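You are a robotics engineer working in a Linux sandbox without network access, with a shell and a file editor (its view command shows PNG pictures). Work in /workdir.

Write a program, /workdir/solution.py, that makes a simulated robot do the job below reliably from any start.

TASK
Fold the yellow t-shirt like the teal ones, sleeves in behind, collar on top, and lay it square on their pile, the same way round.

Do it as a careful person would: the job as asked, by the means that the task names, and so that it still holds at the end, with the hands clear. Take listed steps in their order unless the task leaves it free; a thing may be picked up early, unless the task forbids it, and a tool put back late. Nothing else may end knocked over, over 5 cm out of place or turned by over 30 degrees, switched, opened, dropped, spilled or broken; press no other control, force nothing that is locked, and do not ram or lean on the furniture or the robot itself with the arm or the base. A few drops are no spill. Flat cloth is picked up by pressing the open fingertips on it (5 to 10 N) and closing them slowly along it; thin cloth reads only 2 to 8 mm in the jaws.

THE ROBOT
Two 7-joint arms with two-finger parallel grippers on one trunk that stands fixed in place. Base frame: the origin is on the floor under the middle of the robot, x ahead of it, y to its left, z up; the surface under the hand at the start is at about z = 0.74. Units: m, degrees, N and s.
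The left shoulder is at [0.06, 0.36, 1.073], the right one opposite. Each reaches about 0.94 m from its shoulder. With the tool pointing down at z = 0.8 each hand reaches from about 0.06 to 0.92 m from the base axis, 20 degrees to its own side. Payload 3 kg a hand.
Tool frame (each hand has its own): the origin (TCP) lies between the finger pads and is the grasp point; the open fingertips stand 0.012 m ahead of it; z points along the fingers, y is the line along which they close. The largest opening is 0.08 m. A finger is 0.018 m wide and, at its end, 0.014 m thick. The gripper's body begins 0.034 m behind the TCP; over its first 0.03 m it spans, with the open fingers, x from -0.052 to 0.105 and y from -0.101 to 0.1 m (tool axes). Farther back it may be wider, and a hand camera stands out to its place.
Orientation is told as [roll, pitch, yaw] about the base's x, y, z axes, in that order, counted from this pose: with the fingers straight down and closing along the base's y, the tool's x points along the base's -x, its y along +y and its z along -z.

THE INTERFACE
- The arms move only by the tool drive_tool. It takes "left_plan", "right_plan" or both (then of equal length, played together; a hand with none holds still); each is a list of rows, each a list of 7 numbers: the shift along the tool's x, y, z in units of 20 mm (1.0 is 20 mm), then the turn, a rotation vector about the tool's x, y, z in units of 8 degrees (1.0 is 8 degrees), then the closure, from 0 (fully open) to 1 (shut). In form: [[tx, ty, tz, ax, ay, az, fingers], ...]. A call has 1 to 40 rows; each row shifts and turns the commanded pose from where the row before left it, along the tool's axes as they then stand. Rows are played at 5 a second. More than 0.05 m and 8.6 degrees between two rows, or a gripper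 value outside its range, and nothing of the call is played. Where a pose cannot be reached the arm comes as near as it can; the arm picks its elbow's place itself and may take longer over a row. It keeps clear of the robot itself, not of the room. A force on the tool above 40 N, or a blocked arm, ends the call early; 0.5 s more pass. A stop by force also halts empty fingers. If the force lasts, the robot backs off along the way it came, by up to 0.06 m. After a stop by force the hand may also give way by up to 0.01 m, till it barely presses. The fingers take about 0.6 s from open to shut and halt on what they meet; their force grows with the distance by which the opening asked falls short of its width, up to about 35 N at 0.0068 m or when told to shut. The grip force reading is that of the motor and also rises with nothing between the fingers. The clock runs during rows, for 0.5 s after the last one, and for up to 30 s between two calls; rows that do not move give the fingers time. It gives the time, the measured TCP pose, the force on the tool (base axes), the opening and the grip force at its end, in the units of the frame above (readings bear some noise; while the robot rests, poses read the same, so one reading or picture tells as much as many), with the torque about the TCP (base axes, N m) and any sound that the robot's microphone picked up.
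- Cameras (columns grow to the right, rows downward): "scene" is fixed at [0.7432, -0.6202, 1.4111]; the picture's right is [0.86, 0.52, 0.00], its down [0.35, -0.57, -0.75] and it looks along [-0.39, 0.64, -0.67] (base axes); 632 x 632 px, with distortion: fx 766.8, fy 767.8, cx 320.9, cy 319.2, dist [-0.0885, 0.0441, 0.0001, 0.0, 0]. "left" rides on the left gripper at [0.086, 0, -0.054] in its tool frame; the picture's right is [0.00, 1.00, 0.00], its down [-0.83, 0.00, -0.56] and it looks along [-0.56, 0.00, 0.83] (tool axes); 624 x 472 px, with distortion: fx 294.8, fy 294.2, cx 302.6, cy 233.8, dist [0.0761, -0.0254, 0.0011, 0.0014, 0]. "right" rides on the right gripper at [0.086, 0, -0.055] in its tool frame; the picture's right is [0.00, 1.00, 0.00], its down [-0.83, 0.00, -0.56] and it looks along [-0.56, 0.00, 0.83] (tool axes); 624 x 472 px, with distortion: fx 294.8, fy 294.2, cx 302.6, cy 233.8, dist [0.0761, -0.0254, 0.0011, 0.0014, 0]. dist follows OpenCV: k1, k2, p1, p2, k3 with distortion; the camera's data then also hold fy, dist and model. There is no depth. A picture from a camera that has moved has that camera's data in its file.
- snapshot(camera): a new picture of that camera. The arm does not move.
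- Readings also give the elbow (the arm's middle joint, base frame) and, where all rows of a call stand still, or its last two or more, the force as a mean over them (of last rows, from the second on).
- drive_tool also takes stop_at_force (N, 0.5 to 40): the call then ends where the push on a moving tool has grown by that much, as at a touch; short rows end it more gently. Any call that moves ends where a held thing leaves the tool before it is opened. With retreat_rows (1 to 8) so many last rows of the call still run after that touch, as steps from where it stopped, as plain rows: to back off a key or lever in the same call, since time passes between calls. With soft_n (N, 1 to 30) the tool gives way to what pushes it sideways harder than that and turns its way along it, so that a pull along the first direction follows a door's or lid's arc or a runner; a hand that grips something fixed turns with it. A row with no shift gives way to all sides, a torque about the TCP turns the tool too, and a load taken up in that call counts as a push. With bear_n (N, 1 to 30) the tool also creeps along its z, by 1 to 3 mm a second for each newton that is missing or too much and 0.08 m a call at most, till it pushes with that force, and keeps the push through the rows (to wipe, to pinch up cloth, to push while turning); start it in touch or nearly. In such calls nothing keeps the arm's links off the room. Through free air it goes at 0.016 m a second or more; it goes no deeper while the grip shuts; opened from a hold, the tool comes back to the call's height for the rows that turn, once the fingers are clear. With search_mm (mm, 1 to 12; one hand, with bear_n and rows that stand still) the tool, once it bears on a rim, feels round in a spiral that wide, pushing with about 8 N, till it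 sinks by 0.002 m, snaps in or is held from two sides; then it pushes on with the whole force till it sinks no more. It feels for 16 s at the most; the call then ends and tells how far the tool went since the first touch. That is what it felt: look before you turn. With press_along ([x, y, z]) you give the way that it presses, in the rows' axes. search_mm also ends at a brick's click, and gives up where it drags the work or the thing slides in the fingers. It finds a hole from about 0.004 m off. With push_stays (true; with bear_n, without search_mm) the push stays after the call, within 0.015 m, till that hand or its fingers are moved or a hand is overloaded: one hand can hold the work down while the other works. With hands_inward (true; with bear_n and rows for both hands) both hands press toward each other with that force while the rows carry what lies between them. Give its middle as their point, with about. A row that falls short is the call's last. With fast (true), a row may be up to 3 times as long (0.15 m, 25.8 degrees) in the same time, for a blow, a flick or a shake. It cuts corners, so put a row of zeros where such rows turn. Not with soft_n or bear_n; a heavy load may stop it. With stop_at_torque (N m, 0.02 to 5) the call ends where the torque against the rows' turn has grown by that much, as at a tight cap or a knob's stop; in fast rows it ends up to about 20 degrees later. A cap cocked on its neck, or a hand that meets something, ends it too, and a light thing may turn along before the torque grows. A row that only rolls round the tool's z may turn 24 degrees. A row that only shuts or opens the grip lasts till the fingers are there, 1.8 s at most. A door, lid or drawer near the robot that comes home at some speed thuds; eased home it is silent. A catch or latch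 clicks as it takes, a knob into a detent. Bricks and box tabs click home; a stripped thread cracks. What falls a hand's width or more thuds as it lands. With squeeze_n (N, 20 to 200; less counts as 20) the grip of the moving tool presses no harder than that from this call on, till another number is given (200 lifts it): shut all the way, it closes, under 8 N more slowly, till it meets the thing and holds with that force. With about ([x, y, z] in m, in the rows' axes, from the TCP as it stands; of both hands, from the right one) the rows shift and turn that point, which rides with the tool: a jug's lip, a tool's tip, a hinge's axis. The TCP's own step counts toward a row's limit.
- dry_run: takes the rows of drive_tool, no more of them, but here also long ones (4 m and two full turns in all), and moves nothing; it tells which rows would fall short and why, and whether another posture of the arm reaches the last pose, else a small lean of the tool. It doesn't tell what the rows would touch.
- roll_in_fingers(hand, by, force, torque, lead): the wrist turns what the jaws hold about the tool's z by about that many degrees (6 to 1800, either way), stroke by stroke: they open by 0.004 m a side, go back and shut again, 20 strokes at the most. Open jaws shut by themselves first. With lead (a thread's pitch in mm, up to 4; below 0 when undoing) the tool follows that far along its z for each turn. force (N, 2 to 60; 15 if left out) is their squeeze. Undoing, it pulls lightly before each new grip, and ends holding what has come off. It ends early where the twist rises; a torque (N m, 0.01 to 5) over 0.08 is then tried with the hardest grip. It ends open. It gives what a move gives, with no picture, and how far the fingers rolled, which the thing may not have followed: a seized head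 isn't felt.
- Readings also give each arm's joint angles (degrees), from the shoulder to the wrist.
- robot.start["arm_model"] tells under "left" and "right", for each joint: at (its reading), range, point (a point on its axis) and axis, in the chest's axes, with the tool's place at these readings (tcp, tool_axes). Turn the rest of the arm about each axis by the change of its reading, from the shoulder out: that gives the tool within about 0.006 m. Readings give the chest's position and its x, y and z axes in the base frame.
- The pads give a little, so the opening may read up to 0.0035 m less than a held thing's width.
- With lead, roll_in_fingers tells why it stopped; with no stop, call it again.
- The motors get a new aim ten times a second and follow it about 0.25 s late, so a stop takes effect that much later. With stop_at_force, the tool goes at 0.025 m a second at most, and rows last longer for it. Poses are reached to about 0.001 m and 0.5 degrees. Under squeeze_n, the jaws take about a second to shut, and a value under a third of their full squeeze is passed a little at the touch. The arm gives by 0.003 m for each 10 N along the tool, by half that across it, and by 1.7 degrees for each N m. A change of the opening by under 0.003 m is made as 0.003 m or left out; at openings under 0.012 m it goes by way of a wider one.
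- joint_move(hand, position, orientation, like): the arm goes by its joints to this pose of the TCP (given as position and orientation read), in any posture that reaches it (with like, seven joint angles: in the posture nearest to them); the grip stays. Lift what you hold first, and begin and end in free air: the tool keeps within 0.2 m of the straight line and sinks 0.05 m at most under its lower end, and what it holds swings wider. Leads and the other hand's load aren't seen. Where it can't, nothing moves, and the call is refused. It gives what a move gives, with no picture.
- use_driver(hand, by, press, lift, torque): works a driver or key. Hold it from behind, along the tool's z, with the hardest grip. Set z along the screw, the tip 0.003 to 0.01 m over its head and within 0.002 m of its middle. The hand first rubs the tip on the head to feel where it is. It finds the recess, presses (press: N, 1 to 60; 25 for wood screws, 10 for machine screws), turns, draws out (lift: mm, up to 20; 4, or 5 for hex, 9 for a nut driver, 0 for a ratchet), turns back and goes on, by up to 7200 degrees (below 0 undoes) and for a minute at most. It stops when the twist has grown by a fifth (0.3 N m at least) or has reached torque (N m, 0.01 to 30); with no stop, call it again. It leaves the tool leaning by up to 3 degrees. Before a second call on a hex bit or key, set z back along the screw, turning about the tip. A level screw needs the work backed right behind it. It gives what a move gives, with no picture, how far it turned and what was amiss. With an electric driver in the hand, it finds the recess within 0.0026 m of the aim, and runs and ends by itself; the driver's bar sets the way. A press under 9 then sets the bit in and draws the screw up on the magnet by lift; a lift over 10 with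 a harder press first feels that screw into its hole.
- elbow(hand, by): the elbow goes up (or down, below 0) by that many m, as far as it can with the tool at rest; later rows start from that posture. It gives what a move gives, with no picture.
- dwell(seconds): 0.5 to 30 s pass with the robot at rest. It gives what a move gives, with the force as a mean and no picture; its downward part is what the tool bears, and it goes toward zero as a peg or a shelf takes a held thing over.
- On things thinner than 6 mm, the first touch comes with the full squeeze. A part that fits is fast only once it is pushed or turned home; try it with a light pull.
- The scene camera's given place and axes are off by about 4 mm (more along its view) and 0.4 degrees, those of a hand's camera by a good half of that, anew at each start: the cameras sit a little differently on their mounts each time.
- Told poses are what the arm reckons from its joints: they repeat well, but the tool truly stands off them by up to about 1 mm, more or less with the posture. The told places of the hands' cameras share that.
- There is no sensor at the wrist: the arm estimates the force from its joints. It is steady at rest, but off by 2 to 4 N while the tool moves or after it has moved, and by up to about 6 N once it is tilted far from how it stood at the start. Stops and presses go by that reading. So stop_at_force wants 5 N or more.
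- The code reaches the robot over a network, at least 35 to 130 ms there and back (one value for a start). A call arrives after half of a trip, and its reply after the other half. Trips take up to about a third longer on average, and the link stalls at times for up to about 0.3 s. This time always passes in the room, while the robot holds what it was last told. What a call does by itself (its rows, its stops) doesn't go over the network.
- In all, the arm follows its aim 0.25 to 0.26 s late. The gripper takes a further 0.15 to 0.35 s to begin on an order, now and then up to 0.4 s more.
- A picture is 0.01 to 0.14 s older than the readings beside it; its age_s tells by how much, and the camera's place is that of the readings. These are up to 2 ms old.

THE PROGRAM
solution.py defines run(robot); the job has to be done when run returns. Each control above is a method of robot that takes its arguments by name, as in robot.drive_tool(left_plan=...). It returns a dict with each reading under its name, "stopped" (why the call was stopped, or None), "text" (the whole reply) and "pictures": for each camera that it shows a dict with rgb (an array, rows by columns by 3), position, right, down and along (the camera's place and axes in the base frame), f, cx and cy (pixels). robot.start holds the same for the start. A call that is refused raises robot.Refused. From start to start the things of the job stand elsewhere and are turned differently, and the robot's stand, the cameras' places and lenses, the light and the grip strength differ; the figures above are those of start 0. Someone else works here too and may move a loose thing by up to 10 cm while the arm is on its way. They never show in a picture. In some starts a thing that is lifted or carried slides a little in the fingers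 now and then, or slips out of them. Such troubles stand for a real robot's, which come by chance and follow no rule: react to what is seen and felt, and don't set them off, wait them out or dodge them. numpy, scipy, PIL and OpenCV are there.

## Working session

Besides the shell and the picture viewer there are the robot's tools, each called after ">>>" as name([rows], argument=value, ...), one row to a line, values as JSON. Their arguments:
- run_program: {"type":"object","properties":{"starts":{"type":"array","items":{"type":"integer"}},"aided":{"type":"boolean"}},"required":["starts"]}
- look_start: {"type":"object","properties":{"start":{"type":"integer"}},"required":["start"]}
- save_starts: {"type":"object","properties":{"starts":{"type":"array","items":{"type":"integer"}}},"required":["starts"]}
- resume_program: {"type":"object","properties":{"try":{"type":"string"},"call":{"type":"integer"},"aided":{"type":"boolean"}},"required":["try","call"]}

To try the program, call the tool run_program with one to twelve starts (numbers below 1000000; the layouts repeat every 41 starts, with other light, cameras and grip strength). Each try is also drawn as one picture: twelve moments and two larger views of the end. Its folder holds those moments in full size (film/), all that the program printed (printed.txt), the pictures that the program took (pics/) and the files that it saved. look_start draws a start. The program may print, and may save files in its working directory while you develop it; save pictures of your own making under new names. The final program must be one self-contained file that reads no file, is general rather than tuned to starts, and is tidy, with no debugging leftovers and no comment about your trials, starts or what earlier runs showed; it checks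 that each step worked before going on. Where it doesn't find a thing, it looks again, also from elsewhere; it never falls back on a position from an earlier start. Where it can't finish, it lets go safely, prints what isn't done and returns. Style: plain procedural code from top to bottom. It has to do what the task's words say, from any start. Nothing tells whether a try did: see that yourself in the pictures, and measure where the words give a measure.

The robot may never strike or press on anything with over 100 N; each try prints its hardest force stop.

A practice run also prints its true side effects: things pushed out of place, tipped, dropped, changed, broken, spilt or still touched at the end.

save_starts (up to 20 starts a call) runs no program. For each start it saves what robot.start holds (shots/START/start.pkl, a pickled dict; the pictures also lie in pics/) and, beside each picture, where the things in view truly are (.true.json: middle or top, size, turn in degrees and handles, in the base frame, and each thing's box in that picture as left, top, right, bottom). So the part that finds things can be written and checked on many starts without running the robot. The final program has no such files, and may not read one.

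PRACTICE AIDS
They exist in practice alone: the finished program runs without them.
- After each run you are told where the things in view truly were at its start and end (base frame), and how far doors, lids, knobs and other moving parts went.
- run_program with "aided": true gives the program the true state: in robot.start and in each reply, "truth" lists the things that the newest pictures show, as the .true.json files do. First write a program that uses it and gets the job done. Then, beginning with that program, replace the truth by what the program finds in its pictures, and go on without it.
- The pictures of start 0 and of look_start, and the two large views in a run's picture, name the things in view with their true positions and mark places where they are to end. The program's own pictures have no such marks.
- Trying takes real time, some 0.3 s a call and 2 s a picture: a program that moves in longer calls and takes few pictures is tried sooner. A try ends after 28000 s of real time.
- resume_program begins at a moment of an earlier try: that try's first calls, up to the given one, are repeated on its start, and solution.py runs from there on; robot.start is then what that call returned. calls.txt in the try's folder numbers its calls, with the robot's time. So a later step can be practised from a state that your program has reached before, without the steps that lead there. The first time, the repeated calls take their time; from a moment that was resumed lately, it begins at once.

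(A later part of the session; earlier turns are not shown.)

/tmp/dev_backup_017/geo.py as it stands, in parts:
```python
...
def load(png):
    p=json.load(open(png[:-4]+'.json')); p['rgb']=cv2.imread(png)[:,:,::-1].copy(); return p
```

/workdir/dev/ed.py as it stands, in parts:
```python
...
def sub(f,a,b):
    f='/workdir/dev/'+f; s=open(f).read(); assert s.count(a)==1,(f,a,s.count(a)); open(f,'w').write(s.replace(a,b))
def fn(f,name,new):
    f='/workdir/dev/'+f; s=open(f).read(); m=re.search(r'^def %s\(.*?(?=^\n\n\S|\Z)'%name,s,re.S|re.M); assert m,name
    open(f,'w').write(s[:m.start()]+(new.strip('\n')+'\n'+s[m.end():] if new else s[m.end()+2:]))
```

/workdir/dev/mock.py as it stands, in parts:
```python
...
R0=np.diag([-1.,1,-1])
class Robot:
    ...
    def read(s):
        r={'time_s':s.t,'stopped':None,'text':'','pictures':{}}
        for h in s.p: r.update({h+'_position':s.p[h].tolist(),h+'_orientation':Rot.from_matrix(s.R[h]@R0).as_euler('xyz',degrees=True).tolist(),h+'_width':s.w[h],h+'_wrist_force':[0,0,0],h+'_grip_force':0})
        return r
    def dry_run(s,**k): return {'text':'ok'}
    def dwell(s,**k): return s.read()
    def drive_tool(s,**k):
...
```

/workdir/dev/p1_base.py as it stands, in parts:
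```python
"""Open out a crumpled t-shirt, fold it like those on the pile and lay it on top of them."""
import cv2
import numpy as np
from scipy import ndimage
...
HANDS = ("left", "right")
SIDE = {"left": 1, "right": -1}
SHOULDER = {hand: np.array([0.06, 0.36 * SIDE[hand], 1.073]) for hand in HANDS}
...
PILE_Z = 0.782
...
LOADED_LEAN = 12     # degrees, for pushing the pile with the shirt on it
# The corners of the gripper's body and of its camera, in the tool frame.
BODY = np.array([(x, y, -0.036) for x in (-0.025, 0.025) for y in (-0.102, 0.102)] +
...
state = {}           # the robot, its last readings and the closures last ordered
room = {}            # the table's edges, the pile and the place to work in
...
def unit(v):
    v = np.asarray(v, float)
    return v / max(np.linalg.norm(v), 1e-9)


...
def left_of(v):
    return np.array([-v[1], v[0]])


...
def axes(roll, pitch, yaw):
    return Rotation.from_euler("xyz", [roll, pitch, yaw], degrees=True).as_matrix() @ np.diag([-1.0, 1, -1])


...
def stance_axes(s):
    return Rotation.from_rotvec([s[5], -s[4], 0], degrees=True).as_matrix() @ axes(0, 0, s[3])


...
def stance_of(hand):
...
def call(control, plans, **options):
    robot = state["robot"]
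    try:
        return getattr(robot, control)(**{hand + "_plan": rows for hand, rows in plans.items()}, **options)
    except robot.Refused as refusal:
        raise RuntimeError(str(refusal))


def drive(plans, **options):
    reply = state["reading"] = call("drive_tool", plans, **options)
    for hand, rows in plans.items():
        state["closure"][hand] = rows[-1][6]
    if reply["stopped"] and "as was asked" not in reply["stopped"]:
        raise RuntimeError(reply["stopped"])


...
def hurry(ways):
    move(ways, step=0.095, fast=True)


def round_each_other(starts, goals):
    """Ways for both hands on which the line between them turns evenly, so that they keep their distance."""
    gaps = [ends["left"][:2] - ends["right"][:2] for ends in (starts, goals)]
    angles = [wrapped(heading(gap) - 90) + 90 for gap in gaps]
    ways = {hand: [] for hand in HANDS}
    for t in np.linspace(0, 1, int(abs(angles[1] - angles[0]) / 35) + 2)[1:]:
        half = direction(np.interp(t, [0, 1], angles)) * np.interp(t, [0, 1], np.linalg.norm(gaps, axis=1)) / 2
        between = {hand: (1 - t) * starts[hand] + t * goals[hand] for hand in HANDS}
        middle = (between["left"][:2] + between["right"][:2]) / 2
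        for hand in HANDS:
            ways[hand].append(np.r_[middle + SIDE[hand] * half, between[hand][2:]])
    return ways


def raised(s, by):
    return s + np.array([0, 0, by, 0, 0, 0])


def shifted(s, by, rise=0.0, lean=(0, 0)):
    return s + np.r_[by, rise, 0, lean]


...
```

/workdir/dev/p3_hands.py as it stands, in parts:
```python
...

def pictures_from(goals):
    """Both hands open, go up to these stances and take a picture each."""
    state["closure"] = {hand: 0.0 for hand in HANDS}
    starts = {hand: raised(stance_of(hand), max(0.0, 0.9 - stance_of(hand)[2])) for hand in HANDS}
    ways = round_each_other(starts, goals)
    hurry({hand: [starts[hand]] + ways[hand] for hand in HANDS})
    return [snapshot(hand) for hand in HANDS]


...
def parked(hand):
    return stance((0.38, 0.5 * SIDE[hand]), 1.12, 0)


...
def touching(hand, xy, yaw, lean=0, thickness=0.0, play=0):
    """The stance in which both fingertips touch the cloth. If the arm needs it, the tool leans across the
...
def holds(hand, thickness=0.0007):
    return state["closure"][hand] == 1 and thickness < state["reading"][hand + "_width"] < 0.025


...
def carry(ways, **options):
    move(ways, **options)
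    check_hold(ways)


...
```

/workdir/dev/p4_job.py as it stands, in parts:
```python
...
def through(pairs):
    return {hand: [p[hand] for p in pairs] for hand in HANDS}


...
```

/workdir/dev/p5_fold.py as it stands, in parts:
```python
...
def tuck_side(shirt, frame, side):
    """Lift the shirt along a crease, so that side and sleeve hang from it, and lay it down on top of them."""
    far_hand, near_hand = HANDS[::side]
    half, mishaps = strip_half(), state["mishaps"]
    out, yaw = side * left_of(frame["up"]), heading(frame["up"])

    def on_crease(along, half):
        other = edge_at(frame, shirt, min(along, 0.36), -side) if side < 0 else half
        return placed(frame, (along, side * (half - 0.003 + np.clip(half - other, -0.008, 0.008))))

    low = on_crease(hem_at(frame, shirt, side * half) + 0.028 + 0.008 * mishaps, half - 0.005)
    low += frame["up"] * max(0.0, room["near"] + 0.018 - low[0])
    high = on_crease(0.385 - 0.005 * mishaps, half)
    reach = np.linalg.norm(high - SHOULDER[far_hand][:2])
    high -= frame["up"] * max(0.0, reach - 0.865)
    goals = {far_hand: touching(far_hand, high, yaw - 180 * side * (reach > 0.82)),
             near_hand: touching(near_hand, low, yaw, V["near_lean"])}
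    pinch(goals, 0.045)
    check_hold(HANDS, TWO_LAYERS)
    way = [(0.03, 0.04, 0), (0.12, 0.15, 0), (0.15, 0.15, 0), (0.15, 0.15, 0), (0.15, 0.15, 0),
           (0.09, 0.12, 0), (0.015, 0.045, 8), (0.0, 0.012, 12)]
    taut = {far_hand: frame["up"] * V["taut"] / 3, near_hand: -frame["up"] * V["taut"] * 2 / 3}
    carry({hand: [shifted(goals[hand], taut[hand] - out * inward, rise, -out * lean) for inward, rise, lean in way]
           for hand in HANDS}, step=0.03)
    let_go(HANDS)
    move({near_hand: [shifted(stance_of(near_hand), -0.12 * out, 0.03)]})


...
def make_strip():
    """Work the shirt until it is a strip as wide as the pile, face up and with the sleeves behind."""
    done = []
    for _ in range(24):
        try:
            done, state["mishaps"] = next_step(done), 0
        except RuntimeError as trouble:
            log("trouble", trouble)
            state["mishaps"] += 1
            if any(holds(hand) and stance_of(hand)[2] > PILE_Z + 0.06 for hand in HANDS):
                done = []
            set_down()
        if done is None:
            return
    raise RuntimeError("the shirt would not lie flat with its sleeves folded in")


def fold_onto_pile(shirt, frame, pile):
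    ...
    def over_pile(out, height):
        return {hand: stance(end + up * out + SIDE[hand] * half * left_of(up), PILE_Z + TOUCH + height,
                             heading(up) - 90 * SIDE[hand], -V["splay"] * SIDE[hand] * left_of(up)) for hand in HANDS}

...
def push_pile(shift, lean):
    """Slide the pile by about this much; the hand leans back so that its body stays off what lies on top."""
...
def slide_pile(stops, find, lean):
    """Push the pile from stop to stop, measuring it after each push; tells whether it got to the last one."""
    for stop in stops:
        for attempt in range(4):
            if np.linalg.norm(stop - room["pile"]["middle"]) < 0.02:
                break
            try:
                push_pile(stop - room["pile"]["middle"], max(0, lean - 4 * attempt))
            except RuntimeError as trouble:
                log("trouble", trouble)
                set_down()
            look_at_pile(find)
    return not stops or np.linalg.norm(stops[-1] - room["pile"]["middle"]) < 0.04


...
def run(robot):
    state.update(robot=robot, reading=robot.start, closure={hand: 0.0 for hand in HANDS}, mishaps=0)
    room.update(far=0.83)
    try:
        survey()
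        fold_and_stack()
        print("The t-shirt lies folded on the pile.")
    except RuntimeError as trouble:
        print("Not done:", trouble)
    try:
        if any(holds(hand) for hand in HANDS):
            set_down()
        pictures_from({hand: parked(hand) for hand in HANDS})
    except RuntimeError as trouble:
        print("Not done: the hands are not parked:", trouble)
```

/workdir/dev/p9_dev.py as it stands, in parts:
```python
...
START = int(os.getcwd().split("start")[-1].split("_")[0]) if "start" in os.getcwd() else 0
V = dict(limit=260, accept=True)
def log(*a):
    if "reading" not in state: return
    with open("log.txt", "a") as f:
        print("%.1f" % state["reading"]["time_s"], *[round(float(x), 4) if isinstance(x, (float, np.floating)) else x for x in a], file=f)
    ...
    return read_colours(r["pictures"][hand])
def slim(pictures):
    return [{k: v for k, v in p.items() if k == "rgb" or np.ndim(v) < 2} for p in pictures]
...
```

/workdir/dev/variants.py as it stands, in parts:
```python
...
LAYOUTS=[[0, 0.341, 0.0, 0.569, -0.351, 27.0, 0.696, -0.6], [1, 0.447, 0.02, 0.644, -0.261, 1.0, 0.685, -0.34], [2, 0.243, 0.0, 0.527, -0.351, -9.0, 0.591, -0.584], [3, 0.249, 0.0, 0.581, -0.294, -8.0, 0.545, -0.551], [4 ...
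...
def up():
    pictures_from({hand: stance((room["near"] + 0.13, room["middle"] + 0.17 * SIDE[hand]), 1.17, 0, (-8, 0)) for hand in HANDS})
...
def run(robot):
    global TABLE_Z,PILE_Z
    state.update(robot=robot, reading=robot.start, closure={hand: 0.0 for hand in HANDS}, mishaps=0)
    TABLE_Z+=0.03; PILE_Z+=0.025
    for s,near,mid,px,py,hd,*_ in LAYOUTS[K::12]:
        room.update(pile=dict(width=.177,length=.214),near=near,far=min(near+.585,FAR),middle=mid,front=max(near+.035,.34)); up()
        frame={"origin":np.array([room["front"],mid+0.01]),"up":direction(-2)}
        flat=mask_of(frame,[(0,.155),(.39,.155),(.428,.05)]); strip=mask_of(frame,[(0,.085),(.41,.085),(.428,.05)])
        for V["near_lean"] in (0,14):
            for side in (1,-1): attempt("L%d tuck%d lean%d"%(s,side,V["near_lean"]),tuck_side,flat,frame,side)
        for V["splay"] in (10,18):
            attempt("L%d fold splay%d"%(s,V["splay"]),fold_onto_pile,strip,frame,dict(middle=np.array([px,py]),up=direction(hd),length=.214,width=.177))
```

```bash
cd /workdir && grep -h RESULT runs/020_*/log.txt | grep -v "ok 0$" | cut -c1-200; echo; grep -h RESULT runs/020_*/log.txt | wc -l; tail -30 runs/020_start53/log.txt | cut -c1-330
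```

```text
65.8 RESULT L0 fold splay10 the left hand fell short 1
111.7 RESULT L12 tuck-1 lean0 the right hand fell short 1
141.1 RESULT L12 tuck-1 lean14 the left hand fell short 1
156.3 RESULT L12 fold splay10 the left hand fell short 1
199.3 RESULT L24 tuck-1 lean0 the right hand fell short 1
284.4 RESULT L37 tuck-1 lean0 the right hand fell short 1
303.3 RESULT L37 tuck-1 lean14 the right hand fell short 1
200.3 RESULT L28 tuck-1 lean0 the right hand fell short 1
108.0 RESULT L16 tuck-1 lean0 the right hand fell short 1
203.9 RESULT L30 tuck-1 lean0 the right hand fell short 1
225.3 RESULT L30 tuck-1 lean14 the right hand fell short 1
240.2 RESULT L30 fold splay10 the left hand fell short 1
112.7 RESULT L18 tuck-1 lean0 the right hand fell short 1
204.7 RESULT L31 tuck-1 lean0 the right hand fell short 1
225.2 RESULT L31 tuck-1 lean14 the right hand fell short 1
62.6 RESULT L7 fold splay10 the left hand fell short 1
99.0 RESULT L19 tuck-1 lean0 the right hand fell short 1
179.3 RESULT L32 tuck-1 lean0 the right hand fell short 1
220.0 RESULT L32 fold splay10 the left hand fell short 1
66.0 RESULT L8 fold splay10 the left hand fell short 1
103.1 RESULT L20 tuck-1 lean0 the right hand fell short 1
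187.3 RESULT L33 tuck-1 lean0 the right hand fell short 1
65.0 RESULT L9 fold splay10 the left hand fell short 1
105.0 RESULT L21 tuck-1 lean0 the right hand fell short 1
188.8 RESULT L34 tuck-1 lean0 stopped in row 12 (left hand): the arm was blocked (arm near the other arm); the commanded pose is now the measured one 0
211.4 RESULT L34 tuck-1 lean14 the right hand fell short 1
225.1 RESULT L34 fold splay10 the left hand fell short 1
106.0 RESULT L23 tuck-1 lean0 the right hand fell short 1
31.9 RESULT L1 tuck-1 lean0 the left hand fell short 1
31.9 RESULT up right hand would fall short: row 3, 4, 5, 6, 7, 8, 9, 10, 11, 12, 13, 14, 15 (row 3: joint 4 at its end (1 is at the shoulder); short by 0.02 m and 21
33.7 RESULT L1 tuck1 lean14 the left hand fell short 1
33.7 RESULT up right hand would fall short: row 3, 4, 5, 6, 7, 8, 9, 10, 11, 12, 13, 14, 15 (row 3: joint 4 at its end (1 is at the shoulder); short by 0.02 m and 21
34.9 RESULT L1 tuck-1 lean14 the right hand fell short 1
34.9 RESULT up right hand would fall short: row 3, 4, 5, 6, 7, 8, 9, 10, 11, 12, 13, 14, 15, 16 (row 3: joint 2, 4 at its end (1 is at the shoulder); short by 0.014 
36.4 RESULT L1 fold splay10 the left hand fell short 1
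36.4 RESULT up right hand would fall short: row 3, 4, 5, 6, 7, 8, 9, 10, 11, 12, 13, 14, 15, 16 (row 3: joint 2, 4 at its end (1 is at the shoulder); short by 0.014 
37.5 RESULT L1 fold splay18 the left hand fell short 1
37.5 RESULT up right hand would fall short: row 3, 4, 5, 6, 7, 8, 9, 10, 11, 12, 13, 14, 15, 16 (row 3: joint 2, 4 at its end (1 is at the shoulder); short by 0.013 
203.8 RESULT L27 tuck-1 lean0 the right hand fell short 1
225.8 RESULT L27 tuck-1 lean14 the right hand fell short 1
285.9 RESULT L39 tuck-1 lean0 the right hand fell short 1
307.9 RESULT L39 tuck-1 lean14 the right hand fell short 1

221
14.3     3 l [0.854 0.108 0.841] [-182.   23.  -13.] w35.0 F[-0.  1. -1.] r [0.506 0.116 0.846] [ -2.  -0. -12.] w35.0 F[-1.  0. -1.] 
15.6     3 r [ 0.501 -0.004  0.875] [ -2.  -0. -12.] w35.0 F[-1.  1.  1.] 
15.6 RESULT L1 tuck1 lean0 ok 0
18.8     13 fast l [0.577 0.192 1.17 ] [ 0. -7. -0.] w79.9 F[ 0.  1. -1.] r [ 0.578 -0.148  1.171] [ 0. -8. -0.] w79.9 F[-0.  0.  0.] 
18.8 == tuck_side
22.2     14 fast r [ 0.864 -0.056  0.794] [178.  30.  -1.] w44.9 F[ 1. -0.  1.] l [ 0.501 -0.039  0.791] [-2. -1. -0.] w45.1 F[ 1.  1. -2.] 
31.9     39 l [0.503 0.075 0.917] [-2.  0.  0.] w45.1 F[ 0.  0. -1.] r [0.876 0.06  0.917] [178.  66.  18.] w44.9 F[ 1.  0. -0.]  right hand out of reach, approached as far as the arm can: row 31 (row 31: joint 2, 4 at its end (1 is at the shoulder); short by 0.003 m and 6.0 degrees)
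31.9 elbows [0.1919, 0.3189, 1.369] [0.3161, -0.1781, 0.9831]
31.9 RESULT L1 tuck-1 lean0 the left hand fell short 1
31.9 RESULT up right hand would fall short: row 3, 4, 5, 6, 7, 8, 9, 10, 11, 12, 13, 14, 15 (row 3: joint 4 at its end (1 is at the shoulder); short by 0.02 m and 21
31.9 == tuck_side
33.7     14 fast l [0.517 0.122 0.912] [-17.   2.  -0.] w45.1 F[ 0.  2. -1.] r [0.876 0.06  0.917] [178.  66.  18.] w44.9 F[ 1.  1. -0.]  right hand out of reach, approached as far as the arm can: row 1 (row 1: joint 2, 4 at its end (1 is at the shoulder); short by 0.045 m and 15.0 degrees)
33.7 elbows [0.185, 0.3299, 1.373] [0.316, -0.178, 0.984]
33.7 RESULT L1 tuck1 lean14 the left hand fell short 1
33.7 RESULT up right hand would fall short: row 3, 4, 5, 6, 7, 8, 9, 10, 11, 12, 13, 14, 15 (row 3: joint 4 at its end (1 is at the shoulder); short by 0.02 m and 21
33.7 == tuck_side
34.9     5 fast r [0.877 0.058 0.916] [178.  65.  18.] w44.9 F[2. 0. 0.] l [0.513 0.068 0.897] [-12.   7.  -0.] w45.1 F[ 1.  2. -1.]  right hand out of reach, approached as far as the arm can: row 1 (row 1: joint 2, 4 at its end (1 is at the shoulder); short by 0.041 m and 13.0 degrees)
34.9 elbows [0.2069, 0.3171, 1.3613] [0.3168, -0.179, 0.984]
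34.9 RESULT L1 tuck-1 lean14 the right hand fell short 1
34.9 RESULT up right hand would fall short: row 3, 4, 5, 6, 7, 8, 9, 10, 11, 12, 13, 14, 15, 16 (row 3: joint 2, 4 at its end (1 is at the shoulder); short by 0.014 
34.9 == fold_onto_pile
36.4     8 fast l [0.541 0.097 0.893] [-25.   5.  -1.] w55.0 F[ 0.  1. -1.] r [0.877 0.057 0.915] [177.  65.  18.] w55.0 F[1. 1. 0.]  right hand out of reach, approached as far as the arm can: row 1 (row 1: joint 2, 4 at its end (1 is at the shoulder); short by 0.053 m and 19.0 degrees)
36.4 elbows [0.221, 0.33, 1.3551] [0.3158, -0.178, 0.984]
36.4 RESULT L1 fold splay10 the left hand fell short 1
36.4 RESULT up right hand would fall short: row 3, 4, 5, 6, 7, 8, 9, 10, 11, 12, 13, 14, 15, 16 (row 3: joint 2, 4 at its end (1 is at the shoulder); short by 0.014 
36.4 == fold_onto_pile
37.5     8 fast l [0.564 0.117 0.888] [-36.   4.  -2.] w55.0 F[ 0.  0. -1.] r [0.878 0.057 0.915] [177.  65.  17.] w55.0 F[1. 2. 0.]  right hand out of reach, approached as far as the arm can: row 1 (row 1: joint 2, 4 at its end (1 is at the shoulder); short by 0.051 m and 18.0 degrees)
37.5 elbows [0.2381, 0.3469, 1.3461] [0.3169, -0.1779, 0.9849]
37.5 RESULT L1 fold splay18 the left hand fell short 1
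37.5 RESULT up right hand would fall short: row 3, 4, 5, 6, 7, 8, 9, 10, 11, 12, 13, 14, 15, 16 (row 3: joint 2, 4 at its end (1 is at the shoulder); short by 0.013 
```

```bash
cd /workdir && for f in runs/020_*/log.txt; do grep -h -B3 "RESULT.*lean14 the\|RESULT L34 tuck-1 lean0\|RESULT L16 tuck-1 lean0" $f | grep -v "==\|^--"; done | grep -v "L1 \|0.917\|0.916\|0.915" | cut -c1-420 | head -50; grep -h "RESULT.*tuck-1 lean14" runs/020_*/log.txt | awk '{print $3,$6,$NF}' | sort | tr '\n' ';'
```

```text
139.1     14 fast r [ 0.868 -0.078  0.792] [177.  29.  -1.] w45.1 F[ 1.  2. -1.] l [ 0.51  -0.06   0.793] [-2. 15. -1.] w45.1 F[ 2. -0.  1.] 
141.1     31 l [0.508 0.04  0.909] [-2. 15. -0.] w45.1 F[ 1. -0.  1.] r [0.878 0.025 0.913] [178.  46.   6.] w45.1 F[-1.  1. -2.]  left hand out of reach, approached as far as the arm can: row 6 (row 6: the arm would meet the other arm; short by 0.006 m and 0.0 degrees)
141.1 elbows [0.203, 0.314, 1.363] [0.3331, -0.186, 1.112]
141.1 RESULT L12 tuck-1 lean14 the left hand fell short 1
303.3     8 fast r [ 0.764 -0.042  0.865] [-2. -0.  0.] w45.1 F[-0.  0. -3.] l [0.401 0.021 0.912] [-2. 11. -0.] w45.1 F[ 1. -0.  2.]  left hand out of reach, approached as far as the arm can: row 6 (row 6: the arm would meet the other arm; short by 0.066 m and 3.0 degrees)
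303.3 elbows [0.069, 0.2431, 1.3779] [0.3021, -0.149, 1.1352]
303.3 RESULT L37 tuck-1 lean14 the right hand fell short 1
108.0 elbows [0.0939, 0.3059, 1.3931] [0.3129, -0.314, 1.2751]
108.0 RESULT L16 tuck-1 lean0 the right hand fell short 1
225.3     14 fast r [ 0.833 -0.016  0.892] [163.  32.  -1.] w45.0 F[2. 1. 2.] l [0.498 0.054 0.9  ] [-2. 12. -1.] w45.0 F[ 0. -1. -1.]  left hand out of reach, approached as far as the arm can: row 11 (row 11: the arm would meet the other arm; short by 0.014 m and 1.0 degrees)
225.3 elbows [0.103, 0.191, 1.3489] [0.31, -0.172, 1.167]
225.3 RESULT L30 tuck-1 lean14 the right hand fell short 1
225.2     8 fast r [ 0.762 -0.035  0.865] [-2. -0.  0.] w45.1 F[-2. -0.  0.] l [0.403 0.02  0.9  ] [-2. 12. -0.] w45.1 F[ 0. -1.  2.]  left hand out of reach, approached as far as the arm can: row 6 (row 6: the arm would meet the other arm; short by 0.051 m and 3.0 degrees)
225.2 elbows [0.0522, 0.215, 1.365] [0.3041, -0.1531, 1.138]
225.2 RESULT L31 tuck-1 lean14 the right hand fell short 1
183.9     13 fast l [0.574 0.17  1.171] [-0. -8.  0.] w79.6 F[0. 1. 1.] r [ 0.572 -0.169  1.171] [-0. -8. -0.] w79.6 F[ 1.  0. -1.] 
188.8     14 fast r [ 0.824 -0.114  0.921] [144.  17.  -1.] w44.8 F[ 2. -1. -5.] l [0.5   0.002 0.922] [-2. -2.  0.] w44.6 F[3. 2. 0.] stopped in row 12 (left hand): the arm was blocked (arm near the other arm); the commanded pose is now the measured one left hand out of reach, approached as far as the arm can: row 11 (row 11: the arm would meet the other arm; short by 0.014 m and 0.0 degrees)
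188.8 RESULT L34 tuck-1 lean0 stopped in row 12 (left hand): the arm was blocked (arm near the other arm); the commanded pose is now the measured one 0
211.4     14 fast r [ 0.844 -0.091  0.891] [163.  21.  -1.] w45.0 F[ 1. -0.  0.] l [ 0.499 -0.013  0.908] [-2. 12. -0.] w44.6 F[1. 0. 1.]  left hand out of reach, approached as far as the arm can: row 11 (row 11: the arm would meet the other arm; short by 0.026 m and 1.0 degrees)
211.4 elbows [0.2399, 0.319, 1.343] [0.3222, -0.1901, 1.166]
211.4 RESULT L34 tuck-1 lean14 the right hand fell short 1
33.7 elbows [0.185, 0.3299, 1.373] [0.316, -0.178, 0.984]
34.9 elbows [0.2069, 0.3171, 1.3613] [0.3168, -0.179, 0.984]
225.8     14 fast r [0.826 0.01  0.89 ] [163.  35.  -1.] w44.8 F[1. 0. 1.] l [0.513 0.082 0.904] [-2. 12. -0.] w45.0 F[ 1.  0. -0.]  left hand out of reach, approached as far as the arm can: row 11 (row 11: the arm would meet the other arm; short by 0.019 m and 1.0 degrees)
225.8 elbows [0.1018, 0.186, 1.3459] [0.3171, -0.1851, 1.172]
225.8 RESULT L27 tuck-1 lean14 the right hand fell short 1
307.9     14 fast r [0.826 0.005 0.892] [163.  35.  -1.] w44.8 F[-0.  1.  1.] l [0.499 0.072 0.903] [-2. 12. -0.] w44.5 F[ 1. -0. -0.]  left hand out of reach, approached as far as the arm can: row 11 (row 11: the arm would meet the other arm; short by 0.017 m and 1.0 degrees)
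307.9 elbows [0.124, 0.2271, 1.3639] [0.3052, -0.1651, 1.166]
307.9 RESULT L39 tuck-1 lean14 the right hand fell short 1
L0 ok 0;L1 the 1;L10 ok 0;L11 ok 0;L12 the 1;L14 ok 0;L15 ok 0;L16 ok 0;L17 ok 0;L18 ok 0;L19 ok 0;L2 ok 0;L20 ok 0;L21 ok 0;L22 ok 0;L23 ok 0;L24 ok 0;L27 the 1;L28 ok 0;L29 ok 0;L3 ok 0;L30 the 1;L31 the 1;L32 ok 0;L33 ok 0;L34 the 1;L35 ok 0;L36 ok 0;L37 the 1;L39 the 1;L4 ok 0;L5 ok 0;L6 ok 0;L7 ok 0;L8 ok 0;L9 ok 0;
```

```bash
cd /workdir && python3 -c "
import pickle,glob
f=sorted(glob.glob('shots/*/start.pkl'))[0]
d=pickle.load(open(f,'rb'))
import pprint; pprint.pprint(d['arm_model'],width=200)
"; ls dev; ls runs/020_start12 runs/020_start12/film
```

```text
{'left': {'at': [31.47, 1.31, 8.05, 119.42, -0.24, 59.24, 39.67],
          'axis': [[0.0, 0.0, -1.0], [0.522, 0.853, 0.0], [-0.0195, 0.0119, -0.9997], [0.6363, 0.7715, -0.0032], [-0.6622, 0.5482, 0.5109], [0.6379, 0.7701, 0.0004], [-0.0008, 0.0002, 1.0]],
          'point': [[0.06, 0.36, 0.0], [0.06, 0.36, 0.0], [0.0662, 0.3562, 0.3159], [0.1298, 0.3037, 0.314], [0.4167, 0.0666, 0.1888], [0.4167, 0.0666, 0.1888], [0.4846, 0.0104, 0.0819]],
          'range': [[-164.0, 164.0], [-99.0, 99.0], [-164.0, 164.0], [6.0, 174.0], [-164.0, 164.0], [-33.0, 179.0], [-209.0, 119.0]],
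          'slides': [False, False, False, False, False, False, False],
          'tcp': [0.4847, 0.0104, -0.0181],
          'tool_axes': [[-1.0, -0.0006, -0.0008], [-0.0006, 1.0, -0.0002], [0.0008, -0.0002, -1.0]]},
 'right': {'at': [-5.16, -15.99, 0.72, 139.06, 0.21, 56.97, -4.66],
           'axis': [[0.0, 0.0, 1.0], [0.0899, 0.996, 0.0], [-0.2744, 0.0248, 0.9613], [0.0779, 0.997, -0.0034], [0.8353, -0.0672, -0.5456], [0.0799, 0.9968, -0.0003], [-0.0006, -0.0003, -1.0]],
           'point': [[0.06, -0.36, 0.0], [0.06, -0.36, 0.0], [-0.0267, -0.3522, 0.3038], [0.0524, -0.3583, 0.3265], [0.418, -0.3873, 0.1861], [0.418, -0.3873, 0.1861], [0.5057, -0.3944, 0.0791]],
           'range': [[-164.0, 164.0], [-99.0, 99.0], [-164.0, 164.0], [6.0, 174.0], [-164.0, 164.0], [-33.0, 179.0], [-209.0, 119.0]],
           'slides': [False, False, False, False, False, False, False],
           'tcp': [0.5056, -0.3944, -0.0209],
           'tool_axes': [[-1.0, -0.0012, 0.0006], [-0.0012, 1.0, -0.0003], [-0.0006, -0.0003, -1.0]]}}
__pycache__
build.sh
ed.py
geo.py
hemeval.py
hemset.py
kin.py
kintest.py
layouts.py
lib.py
lines.py
mock.py
mont.py
o.png
o2.png
old_folds.py
p1_base.py
p2_see.py
p3_hands.py
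p4_job.py
p5_fold.py
p9_dev.py
pick.py
sheet.py
sheet0.png
sheet1.png
sheet2.png
sheet3.png
sheet4.png
stages.py
sum.sh
t.py
t2.py
t3.py
t4.py
t5.py
t6.py
t7.py
variants.py
variants_018.py
runs/020_start12:
calls.txt
film
film.png
log.txt
pics
printed.txt
solution.py

runs/020_start12/film:
00_0s.png
01_21s.png
02_41s.png
03_69s.png
04_88s.png
05_115s.png
06_141s.png
07_172s.png
08_205s.png
09_256s.png
10_303s.png
11_344s.png
```

```bash
cd /workdir && cat > /tmp/e.py <<'EOF'
exec(open('/workdir/dev/ed.py').read())
sub('p1_base.py','''def round_each_other(''','''def well_placed(hand, goal):
    """Whether the hand has got there with its elbow up; the elbow sinks aside when it dodges the other arm."""
    aside = left_of(unit(goal[:2] - SHOULDER[hand][:2])) @ (state["reading"][hand + "_elbow"] - SHOULDER[hand])[:2]
    return abs(aside) < 0.05 and np.linalg.norm((stance_of(hand) - goal)[:3]) < 0.02


def regain_posture(hand, goal):
    """Go to a stance by the joints, into the posture with the elbow up."""
    angles = Rotation.from_matrix(stance_axes(goal) @ axes(0, 0, 0)).as_euler("xyz", degrees=True)
    state["reading"] = call("joint_move", {}, hand=hand, position=goal[:3].tolist(), orientation=angles.tolist(),
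                            like=ELBOW_UP)


def round_each_other(''')
sub('p1_base.py','''# The corners of the gripper's''','''ELBOW_UP = [20, -10, 0, 110, 0, 70, 20]
# The corners of the gripper's''')
sub('p1_base.py','import cv2\n','from contextlib import suppress\n\nimport cv2\n')
sub('p3_hands.py','''    hurry({hand: [starts[hand]] + ways[hand] for hand in HANDS})
    return [snap''','''    with suppress(RuntimeError):
        hurry({hand: [starts[hand]] + ways[hand] for hand in HANDS})
    for hand in ("left", "right", "left"):
        if not well_placed(hand, goals[hand]):
            with suppress(RuntimeError):
                regain_posture(hand, goals[hand])
    return [snap''')
sub('p5_fold.py','''    carry({hand: [shifted(goals[hand], taut[hand] - out * inward, rise, -out * lean) for inward, rise, lean in way]
           for hand in HANDS}, step=0.03)
''','''
    def drawn_in(inward):
        arm = high - out * inward - SHOULDER[far_hand][:2]
        return -out * inward - unit(arm) * max(0.0, np.linalg.norm(arm) - 0.875)

    carry({hand: [shifted(goals[hand], taut[hand] + drawn_in(inward), rise, -out * lean) for inward, rise, lean in way]
           for hand in HANDS}, step=0.03)
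''')
sub('p9_dev.py','''def slim(''','''_regain = regain_posture
def regain_posture(hand, goal):
    e, t = state["reading"][hand + "_elbow"], state["reading"]["time_s"]
    try:
        _regain(hand, goal)
    except RuntimeError as trouble:
        log("REGAIN refused", hand, trouble); raise
    log("REGAIN", hand, e, state["reading"][hand + "_elbow"], state["reading"]["time_s"] - t, well_placed(hand, goal), state["reading"][hand + "_joint angles"], state["reading"]["stopped"])
def slim(''')
sub('mock.py',"h+'_grip_force':0}","h+'_grip_force':0,h+'_elbow':[.06,.36 if h=='left' else -.36+.1*(int(s.t)%3==0),1.39],h+'_joint angles':[0]*7}")
sub('mock.py',"    def dwell(","""    def joint_move(s,hand,position,orientation,like):
        s.p[hand]=np.array(position); s.R[hand]=Rot.from_euler('xyz',orientation,degrees=True).as_matrix()@R0; return s.read()
    def dwell(""")
sub('kintest.py','LAYOUTS[K::12]','[l for l in LAYOUTS if l[0] in (0,1,12,24,37,28,16,30,31,7,34,27,39,18,32,15,26,10)][K::6]')
sub('kintest.py','(10,18)','(14,18)')
EOF
python3 /tmp/e.py && (echo "FAR=1.03"; cat dev/layouts.py dev/kintest.py) > dev/variants.py && sh dev/build.sh && python3 dev/mock.py 53 006_start11/survey | grep "RESULT\|REGAIN" | tail -8
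```

```text
168.8 REGAIN right [0.06, -0.26, 1.39] [0.06, -0.26, 1.39] 0.0 False [0, 0, 0, 0, 0, 0, 0] None
177.6 RESULT L31 tuck-1 lean0 ok 0
188.3 RESULT L31 tuck1 lean14 ok 0
199.0 RESULT L31 tuck-1 lean14 ok 0
214.1 RESULT L31 fold splay14 ok 0
216.2 REGAIN right [0.06, -0.26, 1.39] [0.06, -0.26, 1.39] 0.0 False [0, 0, 0, 0, 0, 0, 0] None
229.4 RESULT L31 fold splay18 ok 0
231.5 REGAIN right [0.06, -0.26, 1.39] [0.06, -0.26, 1.39] 0.0 False [0, 0, 0, 0, 0, 0, 0] None
```

>>> run_program(starts=[12,53,94,135,176,217], aided=true)

```text
start 12: the program ran to its end; ended at 285 s after 172 calls; force stops 0; side effects: none; picture: runs/021_start12/film.png
truly, at the start (base frame, m): yellow t-shirt middle [0.746, -0.176, 0.766], its own corners (two of the hem, then the upper outer ends) [[0.765, -0.18, 0.741], [0.723, -0.127, 0.741], [0.697, -0.094, 0.745], [0.822, -0.24, 0.741]], the middle of its top edge [0.731, -0.062, 0.741], 24% lying open; folded t-shirt middle [0.672, -0.52, 0.771], turned -72.0 degrees; folded t-shirt middle [0.681, -0.509, 0.75], turned -75.0 degrees
truly, at the end (base frame, m): yellow t-shirt middle [0.747, -0.175, 0.765], its own corners (two of the hem, then the upper outer ends) [[0.765, -0.18, 0.741], [0.723, -0.127, 0.741], [0.697, -0.094, 0.745], [0.821, -0.24, 0.741]], the middle of its top edge [0.732, -0.062, 0.741], 24% lying open

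start 53: the program ran to its end; ended at 297 s after 181 calls; force stops 0; side effects: none; picture: runs/021_start53/film.png
truly, at the start (base frame, m): yellow t-shirt middle [0.746, -0.176, 0.766], its own corners (two of the hem, then the upper outer ends) [[0.765, -0.18, 0.741], [0.723, -0.127, 0.741], [0.697, -0.094, 0.745], [0.822, -0.24, 0.741]], the middle of its top edge [0.731, -0.062, 0.741], 24% lying open; folded t-shirt middle [0.672, -0.52, 0.771], turned -72.0 degrees; folded t-shirt middle [0.681, -0.509, 0.75], turned -75.0 degrees
truly, at the end (base frame, m): yellow t-shirt middle [0.747, -0.175, 0.765], its own corners (two of the hem, then the upper outer ends) [[0.765, -0.18, 0.741], [0.723, -0.127, 0.741], [0.697, -0.094, 0.746], [0.821, -0.24, 0.741]], the middle of its top edge [0.732, -0.063, 0.741], 24% lying open

start 94: the program ran to its end; ended at 278 s after 176 calls; force stops 0; side effects: none; picture: runs/021_start94/film.png
truly, at the start (base frame, m): yellow t-shirt middle [0.746, -0.176, 0.766], its own corners (two of the hem, then the upper outer ends) [[0.765, -0.18, 0.741], [0.723, -0.127, 0.741], [0.697, -0.094, 0.745], [0.822, -0.24, 0.741]], the middle of its top edge [0.731, -0.062, 0.741], 24% lying open; folded t-shirt middle [0.672, -0.52, 0.771], turned -72.0 degrees; folded t-shirt middle [0.681, -0.509, 0.75], turned -75.0 degrees
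truly, at the end (base frame, m): yellow t-shirt middle [0.747, -0.175, 0.765], its own corners (two of the hem, then the upper outer ends) [[0.765, -0.18, 0.741], [0.723, -0.127, 0.741], [0.697, -0.094, 0.746], [0.821, -0.24, 0.741]], the middle of its top edge [0.732, -0.062, 0.741], 24% lying open

start 135: the program ran to its end; ended at 305 s after 177 calls; force stops 0; side effects: none; picture: runs/021_start135/film.png
truly, at the start (base frame, m): yellow t-shirt middle [0.746, -0.176, 0.766], its own corners (two of the hem, then the upper outer ends) [[0.765, -0.18, 0.741], [0.723, -0.127, 0.741], [0.697, -0.094, 0.745], [0.822, -0.24, 0.741]], the middle of its top edge [0.731, -0.062, 0.741], 24% lying open; folded t-shirt middle [0.672, -0.52, 0.771], turned -72.0 degrees; folded t-shirt middle [0.681, -0.509, 0.75], turned -75.0 degrees
truly, at the end (base frame, m): yellow t-shirt middle [0.747, -0.175, 0.765], its own corners (two of the hem, then the upper outer ends) [[0.765, -0.18, 0.741], [0.723, -0.127, 0.741], [0.697, -0.094, 0.746], [0.821, -0.24, 0.741]], the middle of its top edge [0.732, -0.063, 0.741], 24% lying open

start 176: the program ran to its end; ended at 306 s after 172 calls; force stops 0; side effects: none; picture: runs/021_start176/film.png
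truly, at the start (base frame, m): yellow t-shirt middle [0.746, -0.176, 0.766], its own corners (two of the hem, then the upper outer ends) [[0.765, -0.18, 0.741], [0.723, -0.127, 0.741], [0.697, -0.094, 0.745], [0.822, -0.24, 0.741]], the middle of its top edge [0.731, -0.062, 0.741], 24% lying open; folded t-shirt middle [0.672, -0.52, 0.771], turned -72.0 degrees; folded t-shirt middle [0.681, -0.509, 0.75], turned -75.0 degrees
truly, at the end (base frame, m): yellow t-shirt middle [0.746, -0.176, 0.765], its own corners (two of the hem, then the upper outer ends) [[0.765, -0.18, 0.741], [0.723, -0.127, 0.741], [0.697, -0.094, 0.745], [0.822, -0.24, 0.741]], the middle of its top edge [0.731, -0.062, 0.741], 24% lying open

start 217: the program ran to its end; ended at 282 s after 170 calls; force stops 0; side effects: none; picture: runs/021_start217/film.png
truly, at the start (base frame, m): yellow t-shirt middle [0.746, -0.176, 0.766], its own corners (two of the hem, then the upper outer ends) [[0.765, -0.18, 0.741], [0.723, -0.127, 0.741], [0.697, -0.094, 0.745], [0.822, -0.24, 0.741]], the middle of its top edge [0.731, -0.062, 0.741], 24% lying open; folded t-shirt middle [0.672, -0.52, 0.771], turned -72.0 degrees; folded t-shirt middle [0.681, -0.509, 0.75], turned -75.0 degrees
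truly, at the end (base frame, m): yellow t-shirt middle [0.746, -0.176, 0.766], its own corners (two of the hem, then the upper outer ends) [[0.765, -0.18, 0.741], [0.723, -0.127, 0.741], [0.697, -0.094, 0.745], [0.822, -0.24, 0.741]], the middle of its top edge [0.731, -0.062, 0.741], 24% lying open
```

```bash
cd /workdir && grep -h RESULT runs/021_*/log.txt | grep -v "ok 0$" | cut -c1-200; echo; grep -h RESULT runs/021_*/log.txt | wc -l; grep -h REGAIN runs/021_*/log.txt | wc -l;  grep -h REGAIN runs/021_*/log.txt | grep -c True; grep -h REGAIN runs/021_*/log.txt | head -12 | cut -c1-220
```

```text
108
40
16
73.1 REGAIN right [0.041, -0.3101, 1.3949] [0.063, -0.3688, 1.399] 2.1 True [30.9, -14.9, -6.7, 118.9, 1.8, 83.0, 24.0] None
93.6 REGAIN right [0.0141, -0.317, 1.394] [0.0399, -0.3709, 1.3991] 2.6 True [29.2, -18.7, 0.1, 122.8, 4.1, 83.0, 28.5] None
166.2 REGAIN right [0.0172, -0.3202, 1.3941] [0.039, -0.3711, 1.399] 2.6 True [29.1, -18.8, 0.3, 122.8, 4.0, 83.0, 28.6] None
185.2 REGAIN right [0.0141, -0.3181, 1.3942] [0.0402, -0.3719, 1.3989] 1.8 True [29.6, -18.8, -0.1, 122.7, 3.9, 83.1, 28.6] None
100.0 REGAIN right [-0.06, -0.294, 1.3699] [-0.041, -0.3442, 1.3832] 1.3 False [5.7, -31.6, 18.4, 131.9, 12.4, 86.2, 19.4] None
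115.0 REGAIN right [-0.0359, -0.355, 1.3851] [-0.0401, -0.3451, 1.384] 1.1 False [6.4, -31.3, 18.1, 131.7, 12.1, 86.1, 19.5] None
130.2 REGAIN right [-0.0499, -0.3201, 1.378] [-0.0409, -0.3439, 1.3828] 1.8 False [5.7, -31.6, 18.5, 131.8, 12.4, 86.2, 19.1] None
159.8 REGAIN right [-0.0418, -0.35, 1.3832] [-0.041, -0.345, 1.3831] 1.0 False [6.1, -31.5, 18.2, 131.9, 12.3, 86.0, 19.4] None
178.6 REGAIN left [-0.0359, 0.3571, 1.3849] [-0.0411, 0.346, 1.383] 1.7 False [6.4, -31.6, 17.9, 132.0, 12.2, 85.9, 19.3] None
181.0 REGAIN right [-0.067, -0.242, 1.3501] [-0.0421, -0.344, 1.3832] 2.4 False [5.5, -31.9, 18.5, 132.2, 12.8, 85.9, 18.9] None
181.8 REGAIN left [-0.0411, 0.346, 1.383] [-0.0411, 0.346, 1.383] 0.8 False [6.4, -31.6, 17.9, 132.0, 12.2, 85.9, 19.3] None
199.2 REGAIN right [-0.0678, -0.242, 1.3499] [-0.0411, -0.3439, 1.3829] 1.6 False [5.7, -31.7, 18.4, 132.0, 12.6, 86.0, 19.1] None
```

```bash
cd /workdir && cat > /tmp/e.py <<'EOF'
exec(open('/workdir/dev/ed.py').read())
sub('p1_base.py','ELBOW_UP = [20, -10, 0, 110, 0, 70, 20]','ELBOW_UP = [27, -22, 0, 125, 0, 83, 27]')
sub('p5_fold.py','''(reach > 0.82)),
             near_hand: touching(near_hand, low, yaw, V["near_lean"])}''','''(reach > 0.82)),
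             near_hand: touching(near_hand, low, yaw)}''')
sub('p5_fold.py','''{far_hand: frame["up"] * V["taut"] / 3, near_hand: -frame["up"] * V["taut"] * 2 / 3}''','''{far_hand: 0.004 * frame["up"], near_hand: -0.008 * frame["up"]}''')
sub('p5_fold.py','V["splay"]','16')
EOF
python3 /tmp/e.py; cat > dev/variants.py <<'EOF'
STARTS=[1,12,27,39,30,6,7,15,17,26,31,5]; K=STARTS.index(START) if START in STARTS else 0
V.update(limit=320, narrow=0.004, long=0.018, first=[((0,1),"right"),((0,-1),"left")][K%2])
EOF
sh dev/build.sh; python3 dev/mock.py 12 006_start11/{survey,l0} 016_start28/l01 017_start2/l03 018_start13/{l03,l04,l05} | grep -v "^[0-9.]*     " | cut -c1-200 | head -50; cat dev/sum.sh
```

```text
LIMIT
4.3 LOOK 0 []
4.3 area 0.0348 None []
4.3 == open_out
48.5 REGAIN right [0.06, -0.26, 1.39] [0.06, -0.26, 1.39] 0.0 False [0, 0, 0, 0, 0, 0, 0] None
48.5 LOOK 1 []
48.5 area 0.045 None ['open']
48.5 == open_out
80.5 LOOK 2 []
80.5 strip [0.008 0.099 4.972 5.669] 0.3163
80.5 area 0.1332 [0.598 0.005] ['open']
80.5 flat 1 [0.403 0.514 0.364 0.21  4.713] [0.256 0.   ]
80.5 flat 0 [0.527 0.593 0.309 0.186 0.   ] [0.257 0.001]
80.5 == tuck_side
95.3 LOOK 3 []
95.3 strip [0.047 1.897 2.5   3.877] 0.25
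95.3 area 0.1066 [0.607 0.023] ['open', 'tuck']
95.3 flat 1 [0.465 0.567 0.176 0.258 0.592] [0.259 0.001]
95.3 == tuck_side
110.1 LOOK 4 []
110.1 strip [0.025 0.242 0.366 0.276] 0.1754
111.6 == push_pile
121.3 == push_pile
131.0 == push_pile
140.7 == push_pile
151.9 LOOK 5 []
151.9 strip [0.025 0.242 0.366 0.276] 0.1754
151.9 == fold_onto_pile
158.3 trouble the left hand has not got the cloth
158.3 == set_down
161.8 LOOK 6 []
161.8 strip [0.025 0.242 0.366 0.276] 0.1754
161.8 == fold_onto_pile
168.2 trouble the left hand has not got the cloth
168.2 == set_down
171.7 REGAIN right [0.06, -0.26, 1.39] [0.06, -0.26, 1.39] 0.0 False [0, 0, 0, 0, 0, 0, 0] None
171.7 LOOK 7 []
171.7 strip [0.025 0.242 0.366 0.276] 0.1754
171.7 == fold_onto_pile
178.1 trouble the left hand has not got the cloth
178.1 == set_down
179.9 == clear_pile
181.6 LOOK 8 []
185.5 LOOK 9 []
185.5 strip [0.025 0.242 0.366 0.276] 0.1754
187.0 == push_pile
196.7 == push_pile
206.4 == push_pile
216.1 == push_pile
227.3 LOOK 10 []
for d in $(ls -d /workdir/runs/$1_start* | sort -V); do echo "--- ${d##*start}: $(grep -E "==|trouble|PUSH| packet " $d/log.txt | sed -E 's/^([0-9]+)\.[0-9] /\1 /; s/== //; s/lay_by_//; s/_side//; s/_out//; s/_pile//' | cut -c1-80 | tr '\n' ';')"; done
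```

```bash
cd /workdir && cat > /tmp/e.py <<'EOF'
exec(open('/workdir/dev/ed.py').read())
sub('p1_base.py','from contextlib import suppress\n\n','')
sub('p1_base.py','''def drive(plans, **options):''','''def tried(step, *arguments):
    """Do a step that may fail; tells whether it went through."""
    try:
        step(*arguments)
    except RuntimeError as trouble:
        log("trouble", trouble)
        return False
    return True


def drive(plans, **options):''')
sub('p3_hands.py','''    with suppress(RuntimeError):
        hurry({hand: [starts[hand]] + ways[hand] for hand in HANDS})''','''    tried(hurry, {hand: [starts[hand]] + ways[hand] for hand in HANDS})''')
sub('p3_hands.py','''            with suppress(RuntimeError):
                regain_posture(hand, goals[hand])''','''            tried(regain_posture, hand, goals[hand])''')
fn('p4_job.py','set_down','''
def holding_aloft():
    return [hand for hand in HANDS if holds(hand) and stance_of(hand)[2] > PILE_Z + 0.06]


def set_down():
    """After a mishap: free both hands without letting the shirt fall."""
    aloft = holding_aloft()[:1]
    free = [hand for hand in HANDS if hand not in aloft]
    tried(drive, {hand: [[0, 0, -0.4, 0, 0, 0, state["closure"][hand]]] for hand in free})
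    tried(let_go, free, 0.055)
    for hand in aloft:
        tried(hurry, {free[0]: [shifted(stance_of(free[0]), (0, 0.1 * SIDE[free[0]]), 0.03), parked(free[0])]})
        if not tried(trail_aside, hand) and holds(hand):
            tried(move, {hand: [raised(stance_of(hand), PILE_Z + 0.06 - stance_of(hand)[2])]})
        tried(let_go, [hand])
''')
sub('p5_fold.py','if any(holds(hand) and stance_of(hand)[2] > PILE_Z + 0.06 for hand in HANDS):','if holding_aloft():')
sub('p5_fold.py','''            try:
                push_pile(stop - room["pile"]["middle"], max(0, lean - 4 * attempt))
            except RuntimeError as trouble:
                log("trouble", trouble)
                set_down()''','''            if not tried(push_pile, stop - room["pile"]["middle"], max(0, lean - 4 * attempt)):
                set_down()''')
sub('p5_fold.py','''    try:
        if any(holds(hand) for hand in HANDS):
            set_down()
        pictures_from({hand: parked(hand) for hand in HANDS})
    except RuntimeError as trouble:
        print("Not done: the hands are not parked:", trouble)''','''    if any(holds(hand) for hand in HANDS):
        set_down()
    withdraw({hand: parked(hand) for hand in HANDS})''')
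sub('p3_hands.py','''def pictures_from(goals):
    """Both hands open, go up to these stances and take a picture each."""''','''def withdraw(goals):
    """Both hands open and go up to these stances."""''')
sub('p3_hands.py','''            tried(regain_posture, hand, goals[hand])
''','''            tried(regain_posture, hand, goals[hand])


def pictures_from(goals):
    withdraw(goals)
''')
EOF
python3 /tmp/e.py; sh dev/build.sh; python3 dev/mock.py 12 006_start11/{survey,l0} 016_start28/l01 017_start2/l03 018_start13/{l03,l04,l05} | grep -v "^[0-9.]*     " | cut -c1-200 | tail -5
```

```text
312.6 == fold_onto_pile
319.0 trouble the left hand has not got the cloth
319.0 == set_down
320.8 END {'limit': 320, 'accept': True, 'narrow': 0.004, 'long': 0.018, 'first': ((0, -1), 'left')}
 17.29160714149475
```

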